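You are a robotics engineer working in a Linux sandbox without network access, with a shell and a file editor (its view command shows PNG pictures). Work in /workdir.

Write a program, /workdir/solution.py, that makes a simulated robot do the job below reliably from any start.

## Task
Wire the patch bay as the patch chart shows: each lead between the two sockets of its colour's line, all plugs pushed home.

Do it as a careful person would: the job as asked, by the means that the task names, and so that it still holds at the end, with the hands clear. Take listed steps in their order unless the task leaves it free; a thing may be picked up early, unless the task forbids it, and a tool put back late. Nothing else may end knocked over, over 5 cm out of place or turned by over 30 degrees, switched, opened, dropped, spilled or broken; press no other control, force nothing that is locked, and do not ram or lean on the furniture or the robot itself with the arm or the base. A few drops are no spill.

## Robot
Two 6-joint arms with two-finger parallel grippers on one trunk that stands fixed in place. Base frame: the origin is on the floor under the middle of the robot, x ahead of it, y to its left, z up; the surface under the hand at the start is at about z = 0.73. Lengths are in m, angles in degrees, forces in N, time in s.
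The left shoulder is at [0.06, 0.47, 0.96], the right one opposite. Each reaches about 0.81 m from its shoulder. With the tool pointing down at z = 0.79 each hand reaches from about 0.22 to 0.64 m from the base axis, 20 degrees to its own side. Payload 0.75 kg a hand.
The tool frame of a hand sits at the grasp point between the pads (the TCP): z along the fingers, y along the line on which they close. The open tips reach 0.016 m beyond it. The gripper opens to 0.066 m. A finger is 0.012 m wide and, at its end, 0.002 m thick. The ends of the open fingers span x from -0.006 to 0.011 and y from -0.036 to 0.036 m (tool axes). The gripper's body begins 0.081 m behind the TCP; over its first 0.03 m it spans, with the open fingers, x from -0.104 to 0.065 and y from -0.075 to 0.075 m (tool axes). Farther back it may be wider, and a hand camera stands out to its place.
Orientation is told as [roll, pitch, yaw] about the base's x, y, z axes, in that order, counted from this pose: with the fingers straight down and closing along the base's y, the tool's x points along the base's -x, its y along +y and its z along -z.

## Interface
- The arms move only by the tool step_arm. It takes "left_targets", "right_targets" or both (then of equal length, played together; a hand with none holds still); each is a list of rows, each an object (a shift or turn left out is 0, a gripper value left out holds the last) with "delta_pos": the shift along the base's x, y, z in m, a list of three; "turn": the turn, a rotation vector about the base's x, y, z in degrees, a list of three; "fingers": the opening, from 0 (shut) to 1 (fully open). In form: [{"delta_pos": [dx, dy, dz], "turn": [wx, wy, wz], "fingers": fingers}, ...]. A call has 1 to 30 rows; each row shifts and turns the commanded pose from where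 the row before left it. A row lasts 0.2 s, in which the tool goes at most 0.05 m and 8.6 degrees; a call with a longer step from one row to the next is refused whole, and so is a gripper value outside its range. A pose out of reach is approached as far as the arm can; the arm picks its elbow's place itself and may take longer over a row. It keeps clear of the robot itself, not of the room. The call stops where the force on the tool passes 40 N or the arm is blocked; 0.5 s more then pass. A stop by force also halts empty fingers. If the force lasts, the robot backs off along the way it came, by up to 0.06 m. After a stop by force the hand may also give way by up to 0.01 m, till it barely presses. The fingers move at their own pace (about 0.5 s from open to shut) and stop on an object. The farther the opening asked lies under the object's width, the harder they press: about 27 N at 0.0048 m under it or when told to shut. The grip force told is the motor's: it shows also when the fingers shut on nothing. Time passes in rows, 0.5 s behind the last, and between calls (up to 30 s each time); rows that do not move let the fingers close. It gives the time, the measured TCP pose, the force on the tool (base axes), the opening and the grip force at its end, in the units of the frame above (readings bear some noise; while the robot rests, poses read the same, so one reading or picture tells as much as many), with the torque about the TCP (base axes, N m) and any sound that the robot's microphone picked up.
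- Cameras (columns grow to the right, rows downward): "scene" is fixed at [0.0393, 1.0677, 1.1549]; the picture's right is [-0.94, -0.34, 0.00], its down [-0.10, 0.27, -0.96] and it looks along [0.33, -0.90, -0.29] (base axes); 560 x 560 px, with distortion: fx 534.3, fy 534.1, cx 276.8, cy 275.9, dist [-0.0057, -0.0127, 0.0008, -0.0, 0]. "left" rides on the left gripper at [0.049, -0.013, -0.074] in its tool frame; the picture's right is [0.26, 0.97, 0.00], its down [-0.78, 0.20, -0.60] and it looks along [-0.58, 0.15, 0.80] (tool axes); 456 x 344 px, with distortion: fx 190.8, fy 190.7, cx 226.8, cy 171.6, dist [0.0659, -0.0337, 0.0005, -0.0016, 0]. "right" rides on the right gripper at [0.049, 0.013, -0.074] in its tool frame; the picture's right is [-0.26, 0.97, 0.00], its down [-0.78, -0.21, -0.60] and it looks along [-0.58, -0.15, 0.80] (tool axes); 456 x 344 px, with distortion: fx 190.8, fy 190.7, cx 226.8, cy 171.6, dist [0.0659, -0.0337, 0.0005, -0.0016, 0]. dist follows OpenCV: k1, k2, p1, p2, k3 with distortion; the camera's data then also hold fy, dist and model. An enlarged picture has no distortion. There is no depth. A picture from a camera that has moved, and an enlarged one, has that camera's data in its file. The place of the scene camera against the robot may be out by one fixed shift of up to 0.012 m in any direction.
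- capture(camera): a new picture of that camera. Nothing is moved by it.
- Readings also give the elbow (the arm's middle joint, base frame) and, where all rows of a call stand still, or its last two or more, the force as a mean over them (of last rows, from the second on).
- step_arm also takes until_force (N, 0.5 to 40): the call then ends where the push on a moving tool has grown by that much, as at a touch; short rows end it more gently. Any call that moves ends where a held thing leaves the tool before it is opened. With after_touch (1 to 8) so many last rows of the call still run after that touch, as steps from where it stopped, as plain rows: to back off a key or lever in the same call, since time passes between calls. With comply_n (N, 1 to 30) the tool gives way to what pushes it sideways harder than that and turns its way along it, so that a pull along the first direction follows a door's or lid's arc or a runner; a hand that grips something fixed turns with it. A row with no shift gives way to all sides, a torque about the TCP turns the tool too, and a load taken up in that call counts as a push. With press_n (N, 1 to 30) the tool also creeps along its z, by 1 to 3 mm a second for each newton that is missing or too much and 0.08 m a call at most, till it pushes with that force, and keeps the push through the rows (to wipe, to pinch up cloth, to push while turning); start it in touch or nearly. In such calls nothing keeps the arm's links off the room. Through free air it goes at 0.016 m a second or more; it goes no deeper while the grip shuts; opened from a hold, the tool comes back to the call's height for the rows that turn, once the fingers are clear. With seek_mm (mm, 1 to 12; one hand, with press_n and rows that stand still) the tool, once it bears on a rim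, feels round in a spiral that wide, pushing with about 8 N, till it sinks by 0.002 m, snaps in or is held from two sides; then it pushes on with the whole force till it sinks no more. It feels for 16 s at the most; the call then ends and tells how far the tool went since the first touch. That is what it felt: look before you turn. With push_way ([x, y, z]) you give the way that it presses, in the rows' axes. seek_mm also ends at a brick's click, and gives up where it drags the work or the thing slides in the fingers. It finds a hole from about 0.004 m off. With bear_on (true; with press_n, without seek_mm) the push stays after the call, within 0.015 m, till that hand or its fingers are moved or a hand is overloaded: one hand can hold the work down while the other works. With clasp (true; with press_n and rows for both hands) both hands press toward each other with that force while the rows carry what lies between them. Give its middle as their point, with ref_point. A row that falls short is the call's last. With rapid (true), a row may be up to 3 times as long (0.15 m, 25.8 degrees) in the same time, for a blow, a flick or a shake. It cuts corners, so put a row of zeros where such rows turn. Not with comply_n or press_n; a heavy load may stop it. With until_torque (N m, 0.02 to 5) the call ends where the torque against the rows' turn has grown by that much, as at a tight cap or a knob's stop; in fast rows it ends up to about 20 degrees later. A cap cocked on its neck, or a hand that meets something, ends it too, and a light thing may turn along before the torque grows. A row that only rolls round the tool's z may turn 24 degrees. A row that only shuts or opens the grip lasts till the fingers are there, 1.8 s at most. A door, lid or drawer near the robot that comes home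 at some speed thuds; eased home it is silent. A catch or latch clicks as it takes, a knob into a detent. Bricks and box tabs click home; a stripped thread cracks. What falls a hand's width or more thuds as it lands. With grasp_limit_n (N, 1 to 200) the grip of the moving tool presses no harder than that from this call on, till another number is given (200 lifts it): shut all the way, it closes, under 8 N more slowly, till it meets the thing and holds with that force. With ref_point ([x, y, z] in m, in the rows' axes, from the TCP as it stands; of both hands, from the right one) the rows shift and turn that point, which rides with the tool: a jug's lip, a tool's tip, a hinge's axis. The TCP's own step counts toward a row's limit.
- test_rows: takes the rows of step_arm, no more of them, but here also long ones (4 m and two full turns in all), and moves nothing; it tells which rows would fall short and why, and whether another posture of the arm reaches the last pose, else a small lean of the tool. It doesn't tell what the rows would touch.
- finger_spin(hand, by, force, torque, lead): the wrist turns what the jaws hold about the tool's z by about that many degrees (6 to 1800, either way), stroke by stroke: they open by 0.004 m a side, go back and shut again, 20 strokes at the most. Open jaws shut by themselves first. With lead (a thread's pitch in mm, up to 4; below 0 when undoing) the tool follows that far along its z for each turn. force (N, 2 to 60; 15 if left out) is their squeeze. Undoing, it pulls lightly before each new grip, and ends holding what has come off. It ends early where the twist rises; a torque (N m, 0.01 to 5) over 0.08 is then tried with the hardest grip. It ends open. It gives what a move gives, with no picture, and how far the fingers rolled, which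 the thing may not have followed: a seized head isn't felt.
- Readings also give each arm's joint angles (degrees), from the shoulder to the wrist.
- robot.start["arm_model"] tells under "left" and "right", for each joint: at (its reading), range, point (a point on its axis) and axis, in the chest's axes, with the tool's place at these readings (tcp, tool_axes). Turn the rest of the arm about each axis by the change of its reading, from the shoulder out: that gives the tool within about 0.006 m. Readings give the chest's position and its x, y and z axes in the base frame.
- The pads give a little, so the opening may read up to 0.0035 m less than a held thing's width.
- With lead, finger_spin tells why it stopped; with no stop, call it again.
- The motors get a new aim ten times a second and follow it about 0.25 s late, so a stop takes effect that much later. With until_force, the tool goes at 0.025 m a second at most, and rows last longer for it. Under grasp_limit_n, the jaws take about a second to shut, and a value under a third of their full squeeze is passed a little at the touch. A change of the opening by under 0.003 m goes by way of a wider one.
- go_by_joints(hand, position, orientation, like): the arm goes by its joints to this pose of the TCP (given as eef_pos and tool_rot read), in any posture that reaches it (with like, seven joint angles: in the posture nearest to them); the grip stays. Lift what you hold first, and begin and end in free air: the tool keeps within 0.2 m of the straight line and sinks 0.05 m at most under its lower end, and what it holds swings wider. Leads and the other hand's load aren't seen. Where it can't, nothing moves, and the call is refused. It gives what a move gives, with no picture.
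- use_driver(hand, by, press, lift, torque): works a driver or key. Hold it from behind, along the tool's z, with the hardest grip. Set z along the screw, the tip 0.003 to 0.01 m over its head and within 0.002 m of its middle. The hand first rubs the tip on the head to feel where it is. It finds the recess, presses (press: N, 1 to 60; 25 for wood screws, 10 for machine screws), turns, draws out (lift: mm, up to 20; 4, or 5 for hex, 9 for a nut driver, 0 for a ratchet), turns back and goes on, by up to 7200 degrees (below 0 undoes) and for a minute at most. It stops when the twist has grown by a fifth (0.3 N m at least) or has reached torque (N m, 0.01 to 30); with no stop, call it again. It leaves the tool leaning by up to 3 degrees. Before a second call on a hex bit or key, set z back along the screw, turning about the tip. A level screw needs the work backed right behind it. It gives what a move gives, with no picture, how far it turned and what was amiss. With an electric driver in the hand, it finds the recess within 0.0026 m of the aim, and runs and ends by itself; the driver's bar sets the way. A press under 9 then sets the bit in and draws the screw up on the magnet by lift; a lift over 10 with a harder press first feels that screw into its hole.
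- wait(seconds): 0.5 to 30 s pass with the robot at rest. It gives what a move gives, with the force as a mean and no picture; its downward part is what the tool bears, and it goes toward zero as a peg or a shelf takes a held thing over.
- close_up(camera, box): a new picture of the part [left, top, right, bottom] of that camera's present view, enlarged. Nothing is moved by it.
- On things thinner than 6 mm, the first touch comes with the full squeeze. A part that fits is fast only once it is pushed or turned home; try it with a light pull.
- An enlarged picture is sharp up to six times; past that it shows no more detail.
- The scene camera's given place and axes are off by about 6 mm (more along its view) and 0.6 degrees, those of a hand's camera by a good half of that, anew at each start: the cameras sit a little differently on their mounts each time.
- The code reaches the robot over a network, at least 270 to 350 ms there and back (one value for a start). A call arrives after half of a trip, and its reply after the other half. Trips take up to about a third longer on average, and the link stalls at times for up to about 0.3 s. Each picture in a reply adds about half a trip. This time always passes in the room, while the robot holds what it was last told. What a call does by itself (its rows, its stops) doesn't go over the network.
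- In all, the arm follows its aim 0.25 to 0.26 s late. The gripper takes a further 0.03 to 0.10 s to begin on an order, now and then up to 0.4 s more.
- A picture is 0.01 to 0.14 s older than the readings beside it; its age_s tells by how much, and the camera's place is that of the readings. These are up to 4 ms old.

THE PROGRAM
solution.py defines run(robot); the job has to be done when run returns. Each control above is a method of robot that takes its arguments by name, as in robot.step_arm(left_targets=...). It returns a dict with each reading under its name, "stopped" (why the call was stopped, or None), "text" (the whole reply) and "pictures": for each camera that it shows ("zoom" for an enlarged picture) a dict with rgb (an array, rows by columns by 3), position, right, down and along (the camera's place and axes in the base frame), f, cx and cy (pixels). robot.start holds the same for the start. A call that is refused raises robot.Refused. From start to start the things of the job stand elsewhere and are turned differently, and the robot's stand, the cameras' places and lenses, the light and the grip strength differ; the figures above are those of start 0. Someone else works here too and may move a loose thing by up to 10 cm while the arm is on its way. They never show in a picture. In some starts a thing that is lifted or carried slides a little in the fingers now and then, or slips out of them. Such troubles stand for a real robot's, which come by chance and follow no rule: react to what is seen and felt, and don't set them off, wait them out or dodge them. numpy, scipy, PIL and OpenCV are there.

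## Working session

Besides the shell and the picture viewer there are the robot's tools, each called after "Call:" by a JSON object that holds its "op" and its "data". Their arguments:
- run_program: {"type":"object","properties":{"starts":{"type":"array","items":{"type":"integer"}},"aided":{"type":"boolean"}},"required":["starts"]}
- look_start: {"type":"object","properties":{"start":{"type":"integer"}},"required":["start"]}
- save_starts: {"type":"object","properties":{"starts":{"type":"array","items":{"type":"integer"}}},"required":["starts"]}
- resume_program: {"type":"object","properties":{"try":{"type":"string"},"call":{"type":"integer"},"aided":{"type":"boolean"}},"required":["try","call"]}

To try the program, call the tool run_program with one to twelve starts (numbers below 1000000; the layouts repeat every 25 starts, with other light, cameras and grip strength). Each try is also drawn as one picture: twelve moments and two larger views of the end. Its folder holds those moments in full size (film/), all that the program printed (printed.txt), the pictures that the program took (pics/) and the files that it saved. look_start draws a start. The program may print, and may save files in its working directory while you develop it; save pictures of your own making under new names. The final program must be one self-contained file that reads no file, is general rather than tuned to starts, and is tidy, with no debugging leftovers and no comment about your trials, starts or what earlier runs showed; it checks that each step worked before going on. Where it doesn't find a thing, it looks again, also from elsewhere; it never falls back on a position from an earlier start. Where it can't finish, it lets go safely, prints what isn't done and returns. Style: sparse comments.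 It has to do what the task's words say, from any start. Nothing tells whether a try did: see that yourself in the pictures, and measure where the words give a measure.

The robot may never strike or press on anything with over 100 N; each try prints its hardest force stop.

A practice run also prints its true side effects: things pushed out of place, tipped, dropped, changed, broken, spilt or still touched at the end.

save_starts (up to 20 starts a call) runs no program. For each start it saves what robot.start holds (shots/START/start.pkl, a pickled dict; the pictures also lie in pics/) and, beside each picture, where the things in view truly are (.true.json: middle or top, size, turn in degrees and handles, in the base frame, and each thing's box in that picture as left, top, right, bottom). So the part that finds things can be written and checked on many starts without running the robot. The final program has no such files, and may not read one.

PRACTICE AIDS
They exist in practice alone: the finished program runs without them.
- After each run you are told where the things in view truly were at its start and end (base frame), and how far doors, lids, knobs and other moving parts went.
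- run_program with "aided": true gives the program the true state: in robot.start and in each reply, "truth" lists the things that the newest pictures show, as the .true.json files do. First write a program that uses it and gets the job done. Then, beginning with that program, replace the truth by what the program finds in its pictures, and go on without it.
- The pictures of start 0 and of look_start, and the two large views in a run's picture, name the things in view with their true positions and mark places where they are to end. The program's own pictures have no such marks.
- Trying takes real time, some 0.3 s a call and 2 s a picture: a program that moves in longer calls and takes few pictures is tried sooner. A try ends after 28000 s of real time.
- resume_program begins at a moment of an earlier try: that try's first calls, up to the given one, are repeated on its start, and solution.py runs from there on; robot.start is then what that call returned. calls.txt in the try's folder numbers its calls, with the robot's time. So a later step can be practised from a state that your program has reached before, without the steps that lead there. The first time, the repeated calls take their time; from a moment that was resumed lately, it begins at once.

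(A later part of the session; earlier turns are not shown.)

View /workdir/v/a.png

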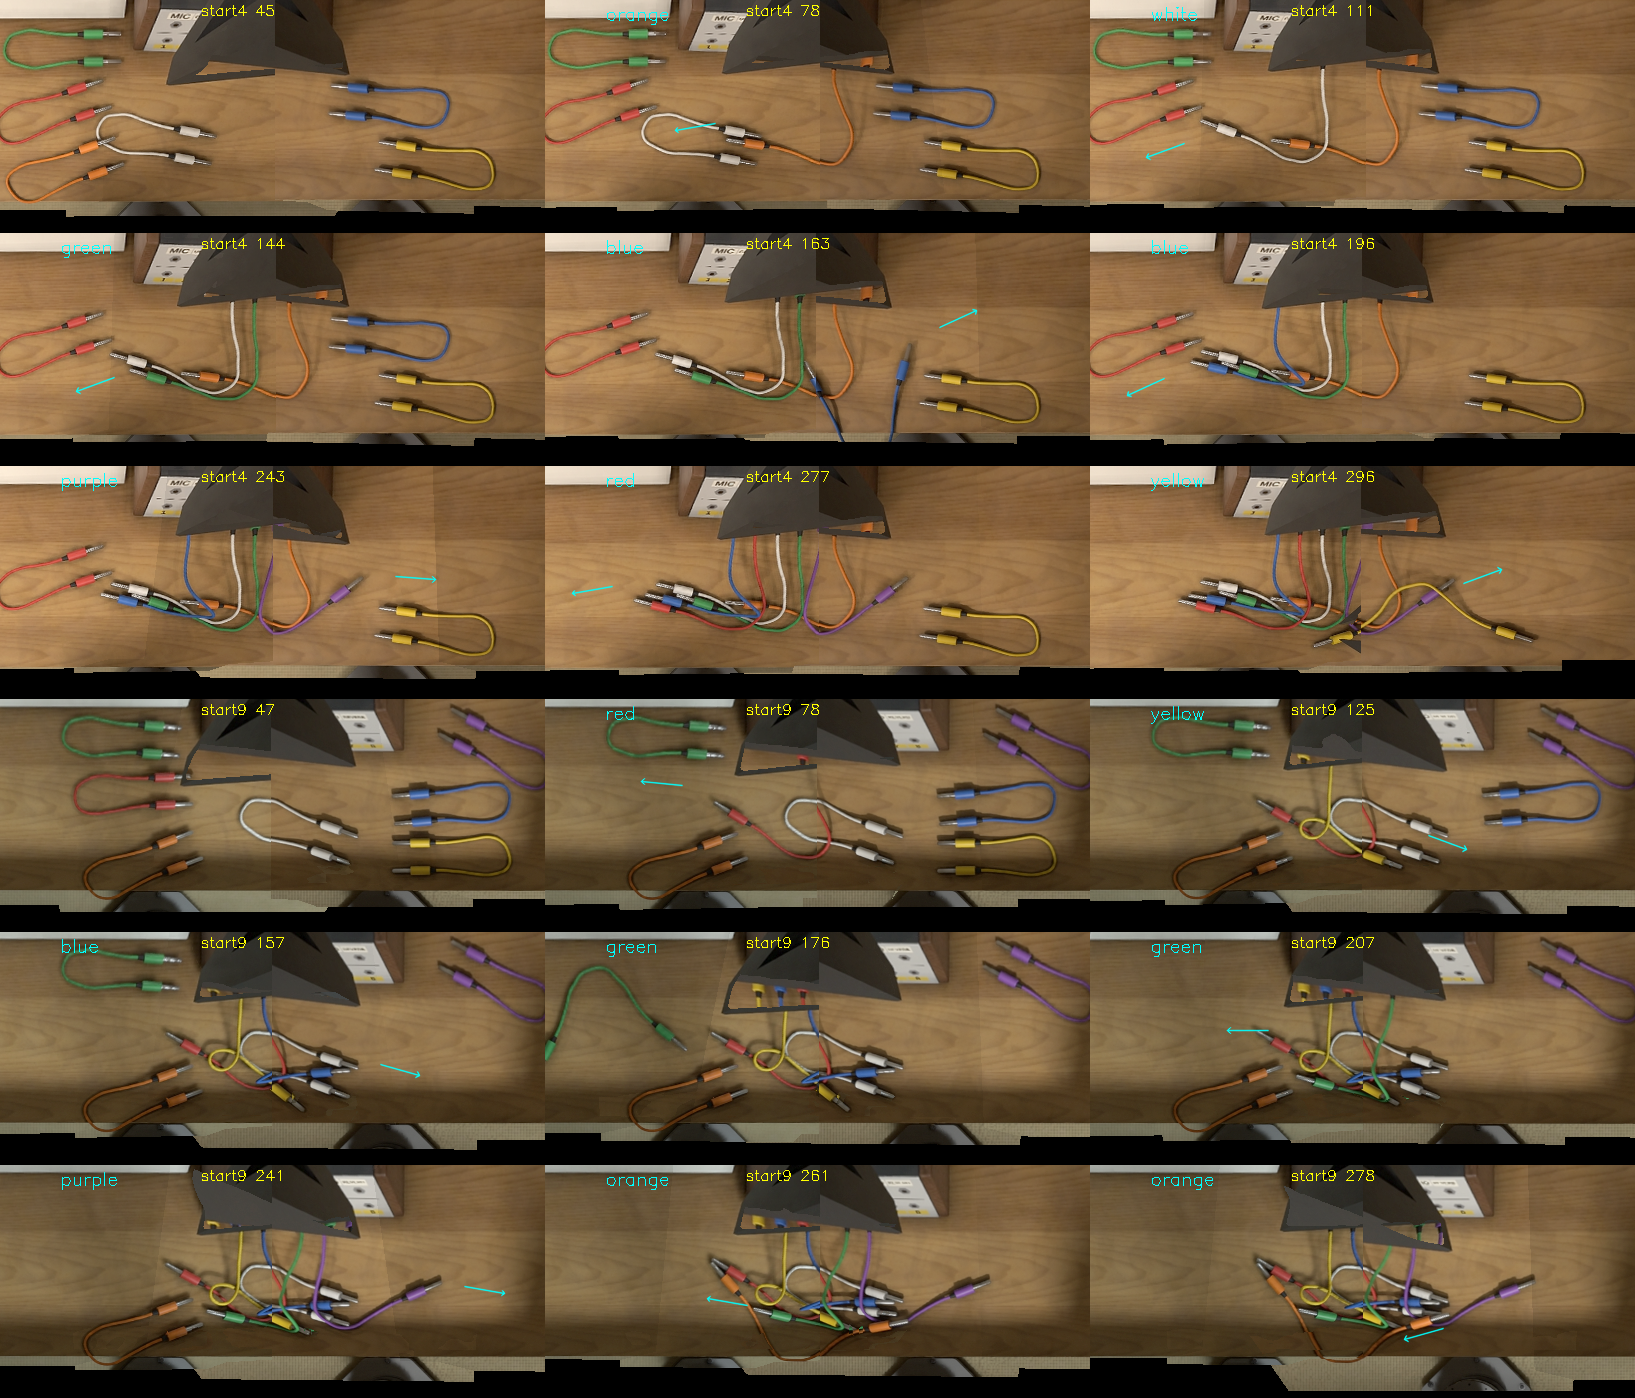

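```bash
cd /workdir && wc -l src/*.py && cat src/a_arm.py
```

```text
  359 src/a_arm.py
   56 src/b_grid.py
  163 src/c_bay.py
  234 src/d_plugs.py
   32 src/dev_rec.py
   85 src/e_room.py
   40 src/f_chart.py
   46 src/g_table.py
  155 src/h_insert.py
  416 src/i_job.py
   93 src/x_exp1.py
  107 src/x_exp2.py
   94 src/x_exp3.py
   19 src/x_full.py
   31 src/x_survey.py
 1930 total
"""Wires a patch bay as its chart shows: lower row first, then the upper row."""
import collections
import contextlib
import functools
import itertools
import re

import cv2
import numpy as np
from scipy.optimize import least_squares
from scipy.spatial.transform import Rotation

X, Y, Z = np.eye(3)
DEG = np.pi / 180
TABLE = 0.73
OPEN = 0.066
DOWN = np.diag([-1.0, 1.0, -1.0])


class Trouble(Exception):
    """A step did not work."""


def unit(v):
    return v / np.linalg.norm(v, axis=-1, keepdims=True)


def rot(v):
    return cv2.Rodrigues(np.asarray(v, float))[0]


def rotvec(R):
    return Rotation.from_matrix(R).as_rotvec()


def pose(R, p):
    T = np.eye(4)
    T[:3, :3], T[:3, 3] = R, p
    return T


def inv(T):
    return pose(T[:3, :3].T, -T[:3, :3].T @ T[:3, 3])


def apply(T, p):
    return np.asarray(p) @ T[:3, :3].T + T[:3, 3]


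def shifted(T, d):
    return pose(T[:3, :3], T[:3, 3] + d)


def aimed(yaw=0.0, pitch=0.0, roll=0.0):
    """Tool facing yaw, its fingers swung forward by pitch and to the left by roll (degrees)."""
    return rot(Z * yaw * DEG) @ rot(X * roll * DEG) @ rot(-Y * pitch * DEG) @ DOWN


def heading(v):
    return np.arctan2(v[1], v[0]) / DEG


def level(yaw):
    """Level directions with these headings."""
    yaw = np.multiply(yaw, DEG)
    return np.stack([np.cos(yaw), np.sin(yaw), 0 * yaw], -1)


def lattice(*axes):
    return np.array(list(itertools.product(*axes)), float)


# ---------------------------------------------------------------- arms

class Arm:
    """Kinematics of one arm, the errors of its readings, and its motion."""

    JOINTS = [0, 1, 3, 4, 5, 6]
    PLAY = np.array([0.27, 0.58, 0.40, 0.05, 0.05, 0.03]) * DEG
    STIFFNESS = np.array([50.0, 150, 190, 60, 100, 50])
    # Spread of the errors: joint zeros, bending under weight, turn and shift of the camera.
    SPREAD = np.r_[np.array([1, 0.7, 0.7, 2.5, 1.5, 2.5]) * DEG, np.array([1, 1.5, 4, 4]) * DEG,
                   [0.35 * DEG] * 3, [0.003] * 3]

    def __init__(self, rig, side):
        self.rig, self.side = rig, side
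        self.sign = 1 if side == "left" else -1
        model = rig.state["arm_model"][side]
        chest = np.array(rig.state["chest position"])
        self.axes = unit(np.array(model["axis"])[self.JOINTS])
        self.points = np.array(model["point"])[self.JOINTS] + chest
        self.at = np.array(model["at"])[self.JOINTS] * DEG
        self.limits = np.array(model["range"])[self.JOINTS] * DEG
        self.home = pose(rot(rotvec(np.array(model["tool_axes"]).T)), model["tcp"] + chest)
        self.wrist = apply(inv(self.home), self.points[4])
        self.shoulder = self.points[1]
        picture = rig.state["pictures"][side]
        self.lens = {k: v for k, v in picture.items() if k != "rgb"}
        self.size = picture["rgb"].shape[1::-1]
        self.mount = inv(self.home) @ camera_pose(picture)
        self.errors = np.zeros(len(self.SPREAD))
        self.white = np.full(3, 160.0)
        self.q, self.aim, self.doubt = self.at.copy(), self.at.copy(), 1.0

    @property
    def opening(self):
        return float(self.read("opening"))

    def read(self, name):
        return np.array(self.rig.state[f"{self.side}_{name}"])

    def chain(self, q):
        """Joint axes, points on them and the tool's pose."""
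        R, t = np.eye(3), np.zeros(3)
        axes, points = np.empty((6, 3)), np.empty((6, 3))
        for j, (a, p) in enumerate(zip(self.axes, self.points)):
            axes[j], points[j] = R @ a, R @ p + t
            R = R @ rot(a * (q[j] - self.at[j]))
            t = points[j] - R @ p
        return axes, points, pose(R, t) @ self.home

    def fk(self, q):
        return self.chain(q)[2]

    def levers(self, q):
        axes, points, T = self.chain(q)
        r = apply(T, [0, 0, -0.12]) - points
        return r[:, 0] * axes[:, 1] - r[:, 1] * axes[:, 0]

    def bend(self, levers, errors):
        return errors[:6] + np.r_[0, errors[6:10], 0] * levers

    def true(self, q):
        return self.fk(q + self.bend(self.levers(q), self.errors))

    @property
    def tool(self):
        return self.true(self.q)

    def eye(self, errors=None):
        """The camera's pose in the tool frame."""
        e = self.errors if errors is None else errors
        return pose(self.mount[:3, :3] @ rot(e[10:13]), self.mount[:3, 3] + e[13:16])

    def ik(self, T):
        """Joint angles with the elbow up and the wrist bent down, or None."""
        w = apply(T, self.wrist) - self.shoulder
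        upper, fore = self.points[2] - self.shoulder, self.points[4] - self.points[2]
        a, b, c = (np.linalg.norm(v) for v in (upper, fore, w))
        if not abs(a - b) + 0.02 < c < a + b - 1e-4:
            return None
        out = np.cross(self.axes[1], Z)
        rise = np.arctan2(w[2], np.hypot(*w[:2]))
        d1 = np.arctan2(upper[2], upper @ out) - rise - np.arccos((a * a + c * c - b * b) / (2 * a * c))
        d2 = np.arctan2(fore[2], fore @ out) - rise + np.arccos((b * b + c * c - a * a) / (2 * b * c)) - d1
        q = self.at + [(heading(w) - heading(out)) * DEG * self.axes[0][2], d1, d2, 0, 0, 0]
        q[3:5] = 0
        axes, _, straight = self.chain(q)
        ahead, side = straight[:3, 2], axes[4]
        z = T[:3, 2]
        q[4] = np.arccos(np.clip(ahead @ z, -1, 1))
        hinge = np.cross(ahead, z)
        q[3] = np.arctan2(np.cross(side, hinge) @ axes[3], side @ hinge)
        axes, _, near = self.chain(q)
        q[5] += np.arctan2(np.cross(near[:3, 0], T[:3, 0]) @ axes[5], near[:3, 0] @ T[:3, 0])
        return self.refine((q + np.pi) % (2 * np.pi) - np.pi, T, 1)

    def refine(self, q, T, steps=3):
        for _ in range(steps):
            axes, points, now = self.chain(q)
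            J = np.c_[np.cross(axes, now[:3, 3] - points), 0.2 * axes].T
            miss = np.r_[T[:3, 3] - now[:3, 3], 0.2 * rotvec(T[:3, :3] @ now[:3, :3].T)]
            q = q + np.linalg.solve(J.T @ J + 1e-7 * np.eye(6), J.T @ miss)
        return q

    def solve(self, T):
        """Joint readings at which the tool truly has this pose, or None."""
        q = self.ik(T)
        if q is None:
            return None
        return q - self.bend(self.levers(q - self.errors[:6]), self.errors)

    def margin(self, T):
        """Degrees left to the nearest joint stop or singular posture."""
        q = self.solve(T)
        if q is None:
            return -90.0
        room = np.minimum(q - self.limits[:, 0], self.limits[:, 1] - q) / DEG
        return min(room.min() - 3, (q[2] / DEG - 30) / 2, q[4] / DEG - 10, 100 - abs(q[3]) / DEG)

    def update(self):
        R = Rotation.from_euler("xyz", self.read("tool_rot"), degrees=True).as_matrix() @ DOWN
        q = self.read("joint angles")[self.JOINTS] * DEG
        self.q = self.refine(q, pose(R, self.read("eef_pos")), 2)

    def plan(self, start, targets, step, turn):
        """Joint readings, row by row, along straight lines through the targets."""
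        path = [start]
        for T in targets:
            q0, q1 = path[-1], self.solve(T)
            if q1 is None:
                raise Trouble(f"the {self.side} hand cannot reach {T[:3, 3].round(3)}")
            A, B = self.fk(q0), self.fk(q1)
            angle = max(np.linalg.norm(rotvec(B[:3, :3] @ A[:3, :3].T)), 0.7 * np.abs(q1 - q0).max()) / DEG
            n = int(max(np.linalg.norm(B[:3, 3] - A[:3, 3]) / step, angle / turn)) + 1
            for t in np.arange(1, n + 1) / n:
                q = q0 + t * (q1 - q0)
                if angle < 60:
                    R = rot(t * rotvec(B[:3, :3] @ A[:3, :3].T)) @ A[:3, :3]
                else:
                    R = self.fk(q)[:3, :3]
                line = self.ik(pose(R, A[:3, 3] + t * (B[:3, 3] - A[:3, 3])))
                good = line is not None and line[2] > 24 * DEG and np.abs(line - q).max() < 60 * DEG
                path.append(line if good else q)
        return path

    def aims(self, path):
        """Commands that lead the joints along a path, taking up their friction play as they reverse."""
        play, aims = np.clip(self.aim - path[0], -self.PLAY, self.PLAY), []
        for q0, q1 in zip(path, path[1:]):
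            play = np.clip(play + 8 * (q1 - q0), -self.PLAY, self.PLAY)
            aims.append(q1 + play)
        return aims

    def steer(self, aims, fingers=None, **options):
        rows, poses = [], [self.fk(q) for q in [self.aim, *aims]]
        for A, B in zip(poses, poses[1:]):
            shift, turn = B[:3, 3] - A[:3, 3], rotvec(B[:3, :3] @ A[:3, :3].T) / DEG
            n = int(max(np.linalg.norm(shift) / 0.049, np.linalg.norm(turn) / 8.5)) + 1
            rows += [{"delta_pos": (shift / n).tolist(), "turn": (turn / n).tolist()} for _ in range(n)]
        if fingers is not None:
            rows[0]["fingers"] = min(fingers / OPEN, 1.0)
        self.aim = aims[-1]
        return self.send(rows, **options)

    def send(self, rows, **options):
        for k in range(0, len(rows), 30):
            reply = self.rig.call("step_arm", **{self.side + "_targets": rows[k:k + 30]}, **options)
            if reply["stopped"]:
                self.aim, self.doubt = self.q.copy(), 1.0
                break
        return reply

    def move(self, *targets, step=0.035, turn=7.5, **options):
        """A move through free air, from which the arm learns how its joints trail their commands."""
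        path = self.plan(self.q, targets, step, turn)
        aims = self.aims(path)
        reply = self.steer(aims, **options)
        if not reply["stopped"]:
            lag, span = self.aim - self.q, np.abs(path[-1] - path[0]).max()
            play = aims[-1] - path[-1] if span > 5 * DEG else np.clip(lag, -self.PLAY, self.PLAY)
            # The wrist strays anew with every move, so only a part of its miss is worth correcting.
            self.doubt += 0.02 + (span / (15 * DEG)) ** 2
            self.aim = self.q + play + (lag - play) * np.r_[0, 0, 0, 1, 1, 1] / (1 + self.doubt)
            self.doubt /= 1 + self.doubt
        return reply

    def give(self, point, force):
        """How far the joints yield when this point of the tool exerts a force."""
        axes, points, T = self.chain(self.q)
        return np.cross(axes, apply(T, point) - points) @ force / self.STIFFNESS

    def grip(self, width):
        return self.send([{"fingers": min(width / OPEN, 1.0)}])


# ---------------------------------------------------------------- pictures

def camera_pose(picture):
    R = np.array([picture["right"], picture["down"], picture["along"]]).T
    return pose(rot(rotvec(R)), picture["position"])


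class View:
    """A picture of a hand camera, with the arm's posture when it was taken."""

    def __init__(self, arm, picture):
        self.arm, self.rgb, self.lens = arm, picture["rgb"], picture
        # The arm may have settled a little since its last reading.
        read = arm.fk(arm.q)
        self.q = arm.q = arm.refine(arm.q, shifted(read, picture["position"] - (read @ arm.mount)[:3, 3]), 1)
        self.levers = arm.levers(self.q)
        self.swing = inv(arm.fk(self.q) @ arm.mount) @ camera_pose(picture)
        self.place()

    def place(self):
        self.pose = self.arm.true(self.q) @ self.arm.eye() @ self.swing
        self.in_tool = self.arm.eye() @ pose(self.swing[:3, :3], 0)
        self.tool = self.pose @ inv(self.in_tool)

    def shades(self):
        return shades(self)

    def soft(self):
        return cv2.GaussianBlur(np.sqrt(self.rgb.astype(np.float32) + 5), (0, 0), 0.8)

    def project(self, points, camera=None):
        return pixels(self.lens, apply(inv(self.pose if camera is None else camera), points))

    def rays(self, px):
        """Directions in the camera's frame."""
        lens = self.lens
        K = np.array([[lens["f"], 0, lens["cx"]], [0, lens.get("fy", lens["f"]), lens["cy"]], [0, 0, 1]])
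        xy = cv2.undistortPoints(np.reshape(px, (-1, 1, 2)).astype(float), K, lens.get("dist"))[:, 0]
        return unit(np.c_[xy, np.ones(len(xy))])

    def inside(self, px, margin=0):
        h, w = self.rgb.shape[:2]
        return ((px >= margin) & (px <= [w - 1 - margin, h - 1 - margin])).all(-1)


def pixels(lens, c):
    z = np.maximum(c[..., 2], 1e-3)
    x, y = c[..., 0] / z, c[..., 1] / z
    if lens.get("dist") is not None:
        k1, k2, p1, p2, k3 = lens["dist"]
        r2 = np.minimum(x * x + y * y, 3.0)
        g = 1 + r2 * (k1 + r2 * (k2 + r2 * k3))
        x, y = x * g + 2 * p1 * x * y + p2 * (r2 + 2 * x * x), y * g + p1 * (r2 + 2 * y * y) + 2 * p2 * x * y
    return np.stack([lens["f"] * x + lens["cx"], lens.get("fy", lens["f"]) * y + lens["cy"]], -1)


def sample(image, px):
    px = np.asarray(px, np.float32)
    grid = px.reshape(-1, px.shape[-2], 2)
    out = cv2.remap(image, grid[..., 0], grid[..., 1], cv2.INTER_LINEAR, borderMode=cv2.BORDER_REPLICATE)
    return out.reshape(px.shape[:-1] + image.shape[2:])


class Rig:
    """The robot and its latest readings."""

    def __init__(self, robot):
        self.robot, self.state = robot, dict(robot.start)
        self.arms = [Arm(self, "left"), Arm(self, "right")]
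        self.sounds = []

    def call(self, name, **arguments):
        reply = getattr(self.robot, name)(**arguments)
        self.sounds += re.findall("snap|pop", reply.get("heard") or "")
        if "left_eef_pos" in reply:
            self.state.update(reply)
            for arm in self.arms:
                arm.update()
        return reply

    def look(self, arm, points=None, border=8):
        """The whole view, or a close-up round these points."""
        if points is None:
            return View(arm, self.call("capture", camera=arm.side)["pictures"][arm.side])
        px = pixels(arm.lens, apply(inv(arm.tool @ arm.eye()), points))
        size = np.array(arm.size)
        low, high = np.clip(px.min(0) - border, 0, size), np.clip(px.max(0) + border, 0, size)
        span = size * np.clip(((high - low) / size).max(), 1 / 6, 1)
        corner = np.clip((low + high - span) / 2, 0, size - span)
        box = [int(round(v)) for v in (*corner, *(corner + span))]
        return View(arm, self.call("close_up", camera=arm.side, box=box)["pictures"]["zoom"])
```

```bash
cd /workdir && cat src/i_job.py
```

```text
# ---------------------------------------------------------------- the job

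# A free lead hangs this far behind and below the middle of its held plug.
DROOP, DROP = 0.078, 0.31
Grip = collections.namedtuple("Grip", "cost arm plug pitch roll")


def sighting(arm, R, target, distance):
    """The tool's pose, turned as R, that has the target in the free part of its camera's view."""
    return pose(R, target - R @ apply(arm.eye(), distance * np.array([0, -0.42, 0.91])))


def nominal_hold(colour, pitch=22):
    plug = Plug(colour, np.zeros(3), X, 1)
    return plug.moved(inv(grasp_pose(plug, pitch, 0)))


def footprints(plug, along, gape):
    """Points of the table that the fingers sweep as they close on a plug."""
    across = np.arange(0.009, gape / 2 + 0.0045, 0.001)
    spots = lattice(np.arange(along - 0.006, along + 0.0091, 0.001), [*across, *-across])
    return plug.at(spots[:, 0]) + spots[:, 1:] * unit(np.cross(Z, plug.axis)) - 0.003 * Z


class Job:
    def __init__(self, robot):
        self.rig = Rig(robot)
        self.arms = self.rig.arms
        self.bay = Bay(self.rig)
        self.room = Room(self.rig, self.bay)
        self.lines, self.table, self.held = {}, None, None
        self.home, self.laid, self.failed = set(), [], []
        self.setbacks = collections.Counter()

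    # ---- moving and looking

    def travel(self, arm, *goals, fingers=None, step=0.035):
        way, q = [], arm.q
        for goal in goals:
            way += self.room.route(arm, q, goal, max(arm.opening, fingers or 0), self.held)
            q = arm.solve(goal)
        if arm.move(*way, fingers=fingers, step=step)["stopped"]:
            raise Trouble(f"the {arm.side} hand was stopped on its way")

    def rest(self, arm):
        """Brings a hand to its lookout over the table."""
        T = pose(aimed(-15 * arm.sign), [self.bay.place[0] - 0.16, 0.3 * arm.sign, 1.1])
        if np.linalg.norm(arm.tool[:3, 3] - T[:3, 3]) > 0.03:
            self.travel(arm, T, step=0.045)
        if arm.opening < 0.06:
            arm.grip(OPEN)

    def find_bay(self, arm):
        for yaw, pitch, y in ((0, 48, 0.05), (-12, 44, 0.05), (12, 50, 0.05), (0, 54, 0.0), (0, 40, 0.1),
                              (-20, 50, 0.15), (20, 45, 0.0)):
            arm.move(pose(aimed(yaw * arm.sign, pitch), [0.3, y * arm.sign, 0.92]), fingers=OPEN)
            note('find')
            if self.bay.recognise(self.rig.look(arm)):
                return
        raise Trouble("the patch bay was not found")

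    def calibrate(self, arm):
        """Looks at the sockets in many postures, to learn how the arm's readings err."""
        s = arm.sign
        for yaw, pitch, roll, distance, y in ((0, 50, 0, 0.19, 0.03), (20, 45, 0, 0.18, 0.08), (0, 45, 22, 0.18, 0.09),
                                              (0, 68, 0, 0.18, 0.05), (0, 45, -25, 0.18, 0.03),
                                              (-35, 50, 0, 0.2, 0.0), (-55, 35, 0, 0.22, 0.03),
                                              (-20, 25, 0, 0.19, 0.05), (0, 22, -15, 0.19, 0.03)):
            T = sighting(arm, aimed(yaw * s, pitch, roll * s), apply(self.bay.pose, [0, y * s, 0]), distance)
            if self.room.allows(arm, T, OPEN, 0.02, 0):
                self.travel(arm, T)
                note('cal')
                self.bay.learn(self.rig.look(arm, apply(self.bay.pose, [[0, y * s + d, 0] for d in (-0.09, 0.09)])))

    def study_chart(self, arm):
        for yaw, pitch, y in ((0, 66, 0.38), (0, 58, 0.38), (12, 66, 0.38), (-12, 62, 0.4), (0, 74, 0.34)):
            self.travel(arm, pose(aimed(yaw, pitch), [0.33, self.bay.place[1] + y, 0.98]))
            note('chart')
            whole = self.rig.look(arm)
            for grid in find_grids(whole):
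                corners = whole.pose[:3, 3] + whole.rays(grid) @ whole.pose[:3, :3].T
                found = read_chart(self.rig.look(arm, corners, 16))
                if found:
                    self.room.chart, self.lines = found
                    return
        raise Trouble("the patch chart could not be read")

    def prepare(self):
        left, right = self.arms
        for arm in self.arms:
            arm.move(pose(aimed(0, 20), [0.3, 0.34 * arm.sign, 0.97]))
        for arm in (right, left):
            self.find_bay(arm)
            self.calibrate(arm)
            if arm is left:
                self.study_chart(arm)
            self.rest(arm)
        note('calibrated', errors=[a.errors for a in self.arms], place=self.bay.place, white=[a.white for a in self.arms], chart=self.room.chart, lines=self.lines)

    def overlook(self):
        views, x = [], self.bay.place[0]
        for arm in self.arms:
            self.rest(arm)
            for ys in ((-0.05, 0.26), (0.2, 0.52)):
                region = lattice((x - 0.26, x + 0.17), np.multiply(ys, arm.sign), [TABLE])
                note('over', place=self.bay.place, filled=dict(self.room.filled))
                views.append((self.rig.look(arm, region, 0), region))
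        self.table = Table(self.room, views)

    def search(self, colour):
        """Looks for a lead's loose plugs from nearer and from other sides."""
        x = self.bay.place[0]
        for (yaw, pitch, back, y), arm in itertools.product(
                ((-15, 0, 0.12, 0.1), (-15, -10, 0.2, 0.1), (-15, 0, 0.12, 0.3), (-70, 20, 0.12, 0.15),
                 (-15, 25, 0.02, 0.15), (-15, 15, -0.06, 0.28), (-15, -10, 0.2, 0.35), (-15, 0, 0.1, 0.48)), self.arms):
            target = np.array([x - back, y * arm.sign, TABLE])
            T = sighting(arm, aimed(yaw * arm.sign, pitch), target, 0.28)
            if self.room.allows(arm, T, OPEN, 0.02):
                self.rest(self.arms[arm.sign > 0])
                self.travel(arm, T)
                region = target + lattice((-0.12, 0.12), (-0.17, 0.17), [0])
                note('search', colour=colour)
                plugs = Table(self.room, [(self.rig.look(arm, region), region)]).plugs(colour)
                if plugs:
                    return plugs
        raise Trouble(f"no loose {colour} plug was found")

    # ---- planning

    def way_in(self, arm, held, socket):
        """The cost and the roll of the best way for this hand to push the held plug home, or None."""
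        ways, mouth = [], self.bay.mouth(socket)
        for roll in (0, -10, 10, -20, 20):
            T = insertion_pose(held, mouth, roll, HOME * X)
            margin = arm.margin(T)
            if margin > 4 and self.room.clearance(T, RELEASE, plugs=False) > 0.001:
                ways.append((abs(roll) + 15 - min(margin, 15), roll))
                if margin > 15:
                    break
        return min(ways, default=None)

    def inserters(self, socket):
        return [arm for arm in self.arms if self.way_in(arm, nominal_hold(None), socket)]

    def handy(self, plug, arms):
        """Whether one of these hands can grip the plug well."""
        return any(self.room.allows(arm, grasp_pose(plug, 22, roll), GAPE, 0.015, 6)
                   for arm in arms if arm.sign * plug.centre[1] > -0.12 for roll in (0, -10, 10))

    def grips(self, plug, socket):
        crowding = 40 * self.table.clutter(footprints(plug, -0.003, GAPE), [plug.colour]) - 60 * plug.score
        failed = [g for g in self.failed if g.plug.colour == plug.colour
                  and np.linalg.norm(g.plug.centre - plug.centre) < 0.02]
        for arm, pitch in itertools.product(self.arms, (22, 15, 30, 0, -15)):
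            way = pitch > 0 and self.way_in(arm, nominal_hold(plug.colour, pitch), socket)
            for roll in (0, -10, 10, -20, 20, -30, 30):
                G = grasp_pose(plug, pitch, roll)
                margin = arm.margin(G)
                if margin > 2 and self.room.allows(arm, raised(G, 0.03), GAPE, 0.004):
                    clearance = self.room.clearance(G, GAPE)
                    cost = (crowding + 0.7 * abs(roll) + 0.5 * abs(pitch - 22) - min(margin, 12)
                            - 500 * min(clearance, 0.025) + (way[0] if way and abs(roll) < 25 else 60)
                            + sum(12 + 20 * (g.arm is arm and (g.pitch, g.roll) == (pitch, roll)) for g in failed))
                    if clearance > 0.004:
                        yield Grip(cost, arm, plug, pitch, roll)

    def tether(self, colour):
        """Where the cable leaves this lead's plugged end, or None."""
        ends = [socket for socket in self.lines[colour] if socket in self.room.filled]
        return apply(self.bay.mouth(ends[0]), -0.05 * X) if ends else None

    def landing(self, colour, anchor, takers, reachable):
        """The cost and the place of the best berth for a lead's free plug."""
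        best = 1000, None
        for cost, mate in self.table.landings(colour, anchor, [c for c in self.lines if self.tether(c) is None]):
            if cost >= best[0]:
                break
            if reachable(mate):
                best = min(best, (cost + 25 * (not self.handy(mate, takers)), mate), key=lambda b: b[0])
        return best

    def hanging(self, arm, mate):
        """The tool's poses that hang the free plug over its berth and let its tip touch down, or None."""
        for yaw in heading(-mate.axis) + np.array([0, 30, -30, 60, -60]):
            poses = [carrying(self.held, mate.at(TIP) + DROOP * level(yaw) + (DROP + rise) * Z, yaw)
                     for rise in (0.045, -0.015)]
            if all(self.room.allows(arm, T, RELEASE, 0.015, 3) and arm.sign * T[1, 3] > -0.12 for T in poses):
                return poses
        return None

    def next_lead(self, pending):
        def cost(colour):
            if self.tether(colour) is not None:
                return -10 * self.laid.index(colour)
            if self.laid[-1:] == [colour]:
                return -15
            arms = self.inserters(pending[colour])
            anchor = apply(self.bay.mouth(pending[colour]), -0.085 * X)
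            return self.landing(colour, anchor, self.inserters(self.lines[colour][1]),
                                lambda mate: any(arm.sign * mate.centre[1] > -0.1 for arm in arms))[0]

        costs = {colour: cost(colour) + 12 * self.setbacks[colour] for colour in pending}
        log('costs', {c: round(float(v)) for c, v in costs.items()})
        return min(costs, key=costs.get)

    # ---- handling

    def approach(self, grip):
        """Looks at the plug from beside and from above; gives it as it lies, and the last view."""
        arm, plug, views = grip.arm, grip.plug, []
        for offsets in (((0.07, 0.035), (0.07, -0.035), (0.04, 0.035), (0.04, -0.035)), ((0.045, 0),)):
            G = grasp_pose(plug, grip.pitch, grip.roll)
            poses = [shifted(raised(G, height), aside * G[:3, 1]) for height, aside in offsets]
            T = next((T for T in poses if self.room.allows(arm, T, GAPE, 0.012)), raised(G, 0.03))
            self.travel(arm, T, fingers=GAPE)
            note('hover', colour=plug.colour, plug=vars(plug))
            views.append(self.rig.look(arm, plug.at(np.array([-0.055, 0.065])), 25))
            found = find_plugs(views[-1], plug.colour, plug.centre + [[-0.045], [0.045]])
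            if not found:
                raise Trouble(f"the {plug.colour} plug is not where it was")
            seen = min(found, key=lambda p: np.linalg.norm(p.centre - plug.centre))
            log('hover', (seen.centre - plug.centre) * 1000, round(heading(seen.axis) - heading(plug.axis), 1), round(seen.score, 2))
            plug = seen
        propped = triangulate(views, plug)
        log('triangulated', (propped.centre - plug.centre) * 1000, round(np.arcsin(propped.axis[2]) / DEG, 1), round(propped.score, 2))
        return propped if propped.centre[2] > plug.centre[2] + 0.008 else plug, views[-1]

    def pick(self, grip):
        arm, pitch, roll = grip.arm, grip.pitch, grip.roll
        plug, view = self.approach(grip)
        near = Table(self.room, [(view, None)])
        cost, along, gape = min((near.clutter(footprints(plug, along, gape)) + 4 * abs(along + 0.003) - 4 * gape, along, gape)
                                for along in (-0.003, -0.007, 0.001) for gape in (GAPE, RELEASE))
        G = grasp_pose(plug, pitch, roll, along)
        log('finger room', round(cost, 2), along, gape)
        if not self.room.allows(arm, G, gape, 0.001, 0):
            raise Trouble(f"the {plug.colour} plug cannot be gripped that way")
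        arm.move(raised(G, 0.02), grasp_pose(plug, pitch, roll, along, gape), step=0.01, fingers=gape)
        if roll:
            arm.move(G, fingers=0.018)
        log('down', (arm.tool - G)[:3, 3] * 1000 @ G[:3, :3], (arm.tool - G)[2, 3] * 1000)
        if arm.grip(0)["stopped"]:
            arm.move(raised(arm.tool, 0.002))
            arm.grip(0)
        log('shut', (arm.tool - G)[2, 3] * 1000, arm.opening)
        if not 0.008 < arm.opening < 0.0145:
            note('badgrip', colour=plug.colour), self.rig.look(arm, plug.at(np.array([-0.04, 0.05])), 25)
            raise Trouble(f"the fingers did not close well on the {plug.colour} plug")
        self.held = guess = plug.moved(inv(arm.tool))
        guess.centre[1], guess.axis = 0, unit(guess.axis * [1, 0, 1])
        tether = self.tether(plug.colour)
        slack = 0 if tether is None else 0.008 * unit((tether - plug.centre) * [1, 1, 0])
        arm.move(shifted(raised(G, 0.03), slack), step=0.015)
        note('lifted', colour=plug.colour, held=vars(guess))
        held = find_held(self.rig.look(arm, apply(arm.tool, guess.at(np.array([-0.035, 0.055]))), 10), guess)
        log('lifted', round(held.score, 2), held.centre * 1000, round(pitch_of(held), 1), arm.opening, firm(held))
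        if arm.opening < 0.008 or held.score < 0.5:
            arm.move(G, step=0.015)
            self.held = None
            raise Trouble(f"the {plug.colour} plug is not in the fingers")
        self.held = held

    def carry(self, arm, goal, takers):
        """Carries the held plug to the goal. A free lead is lifted clear, and its other plug is given a berth."""
        colour, now = self.held.colour, self.held.moved(arm.tool)
        x, y, _ = now.centre
        mate = None
        if self.tether(colour) is None:
            end = self.held.moved(goal)
            cost, mate = self.landing(colour, end.centre, takers,
                                      lambda mate: mate.axis @ end.axis < 0.45 and self.hanging(arm, mate))
            log('landing', round(float(cost)), mate and (mate.centre - self.bay.place[:3], heading(mate.axis)))
        if mate is None:
            lift = shifted(arm.tool, 0.3 * (goal - arm.tool)[:3, 3] * [1, 1, 0] + (goal[2, 3] - arm.tool[2, 3] + 0.01) * Z)
            self.travel(arm, *[lift] * bool(self.room.allows(arm, lift, RELEASE, 0.02)), goal, step=0.025)
        else:
            note('landing', mate=vars(mate))
            over, touching = self.hanging(arm, mate)
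            x = np.clip(x, self.bay.place[0] - 0.15, self.bay.place[0] - 0.05)
            lift = carrying(self.held, [x, y, TABLE + DROP], heading(now.axis))
            self.travel(arm, *[lift] * bool(self.room.allows(arm, lift, RELEASE, 0.02)), over, step=0.03)
            self.travel(arm, touching, goal, step=0.025)
        self.laid = [c for c in self.laid if c != colour] + [colour]

    def set_down(self, arm, takers):
        """Lays the held plug on bare table where one of these hands can grip it well."""
        now, tether = self.held.moved(arm.tool), self.tether(self.held.colour)
        back, y, yaws = lattice(np.arange(0.08, 0.19, 0.02), np.arange(-0.1, 0.37, 0.02), np.arange(-180, 180, 30)).T
        centres, axes = np.c_[self.bay.place[0] - back, y * arm.sign, 0 * y + TABLE + RADIUS], level(yaws)
        costs = self.table.berths(now.colour, centres, axes) + 30 * np.linalg.norm(centres - now.centre, axis=1)
        costs += 1000 * np.all([taker.sign * centres[:, 1] < -0.03 for taker in takers], 0)
        if tether is None:
            costs += 8 * (1 - axes @ now.axis)
        else:
            costs += 8 * (1 - (axes * unit(centres - tether)).sum(1))
            costs += 1000 * (np.linalg.norm(centres - 0.06 * axes - tether, axis=1) > 0.19)
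        for k in np.argsort(costs)[:min(300, (costs < 1000).sum())]:
            spot = Plug(now.colour, centres[k], axes[k], 1)
            poses = (setting_down(self.held, spot, roll) for roll in (0, -10, 10))
            T = next((T for T in poses if self.room.allows(arm, T, RELEASE, 0.015, 3)), None)
            if T is not None and arm.margin(raised(T, 0.045)) > 1 and self.handy(spot, takers):
                log('set down', round(costs[k]), spot.centre - self.bay.place[:3], yaws[k])
                self.carry(arm, raised(T, 0.045), self.arms)
                arm.move(T, step=0.012)
                return self.let_go(arm)
        raise Trouble(f"there is no room to lay the {now.colour} plug down")

    def let_go(self, arm):
        self.held = None
        arm.grip(RELEASE)
        arm.move(raised(arm.tool, 0.03), step=0.015)

    def check(self, arm, colour, socket):
        """Looks at a socket from just above; gives the plug that stands in it, in the frame of its mouth."""
        arm.move(shifted(raised(arm.tool, 0.03), -0.035 * self.bay.pose[:3, 0]), step=0.02, fingers=OPEN)
        note('panel', colour=colour, sock=socket)
        self.bay.follow(self.rig.look(arm, apply(self.bay.mouth(socket), lattice([0], (-0.14, 0.14), (-0.02, 0.02)))))
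        mouth = self.bay.mouth(socket)
        note('after', colour=colour, sock=socket, place=self.bay.place)
        plug = find_seated(self.rig.look(arm, apply(mouth, [-0.06 * X, 0.02 * Z]), 20), colour, mouth)
        self.room.filled.pop(socket, None)
        if plug is not None:
            self.room.filled[socket] = colour
            if plug.at(TIP)[0] > HOME - 0.0025:
                self.home.add(socket)
        return plug

    def plug_in(self, arm, socket, roll):
        colour = self.held.colour
        insertion = Insertion(arm, self.bay, self.held, socket, roll)
        self.carry(arm, insertion.pose(-30, 0, 35), self.inserters(self.lines[colour][1]))
        try:
            insertion.run()
        except Trouble:
            if insertion.tip[0] < 10:
                self.held = insertion.held
                arm.move(insertion.pose(-20, 0, 0), insertion.pose(-30, 0, 35), step=0.012)
                raise
        self.let_go(arm)
        for _ in range(3):
            plug = self.check(arm, colour, socket)
            if plug is None or socket in self.home:
                break
            self.push_home(arm, plug, socket, roll)
        if socket not in self.home:
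            raise Trouble(f"the {colour} plug is not home")

    def push_home(self, arm, plug, socket, roll):
        """Grips a plug that stands in its socket and pushes it in."""
        insertion = Insertion(arm, self.bay, nominal_hold(plug.colour), socket, roll)
        T = insertion.pose(1000 * plug.at(TIP)[0], 0, 0)
        self.travel(arm, raised(T, 0.04), fingers=RELEASE)
        arm.move(T, step=0.008)
        arm.grip(0)
        try:
            insertion.sight(hole=False)
            insertion.finish()
        finally:
            self.let_go(arm)

    def advance(self, colour, socket):
        """Picks up a loose plug and plugs it in, or else lays it where that can be done."""
        plugs = self.table.plugs(colour)
        log('plugs', [(p.centre[:2] - self.bay.place[:2], round(heading(p.axis)), round(float(p.score), 2)) for p in plugs])
        grips = [grip for plug in plugs[:3] or self.search(colour) for grip in self.grips(plug, socket)]
        if not grips:
            raise Trouble(f"the {colour} plug is out of reach")
        grip = min(grips, key=lambda g: g.cost)
        arm = grip.arm
        log('=====', colour, socket, arm.side, round(grip.cost), grip.pitch, grip.roll)
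        note('step', colour=colour, sock=socket, side=arm.side, plug=vars(grip.plug))
        self.rest(self.arms[arm.sign > 0])
        try:
            self.pick(grip)
            way = firm(self.held) and self.way_in(arm, self.held, socket)
            log('way', way)
            if way:
                self.plug_in(arm, socket, way[1])
                self.setbacks[colour] = 0
            else:
                self.setbacks[colour] += 0.25
                self.set_down(arm, self.inserters(socket))
        except Trouble:
            log('trouble', _tb.format_exc(limit=-1))
            self.failed.append(grip)
            self.recover(arm)
            raise

    def recover(self, arm):
        """Frees the hand, laying down what it still holds."""
        if self.held is not None and arm.opening > 0.004:
            with contextlib.suppress(Trouble):
                self.set_down(arm, self.arms)
        if arm.opening < 0.02 or arm.tool[2, 3] < TABLE + 0.03:
            self.let_go(arm)
        self.held = None

    def pending(self):
        for row in (0, 1):
            ends = {colour: ends[row] for colour, ends in self.lines.items()
                    if ends[row] not in self.room.filled and self.setbacks[colour] < 6}
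            if ends:
                return ends
        return {}

    def wire(self):
        while self.pending():
            self.overlook()
            colour = self.next_lead(self.pending())
            try:
                self.advance(colour, self.pending()[colour])
            except Trouble as trouble:
                log('TROUBLE', trouble)
                self.setbacks[colour] += 1
```

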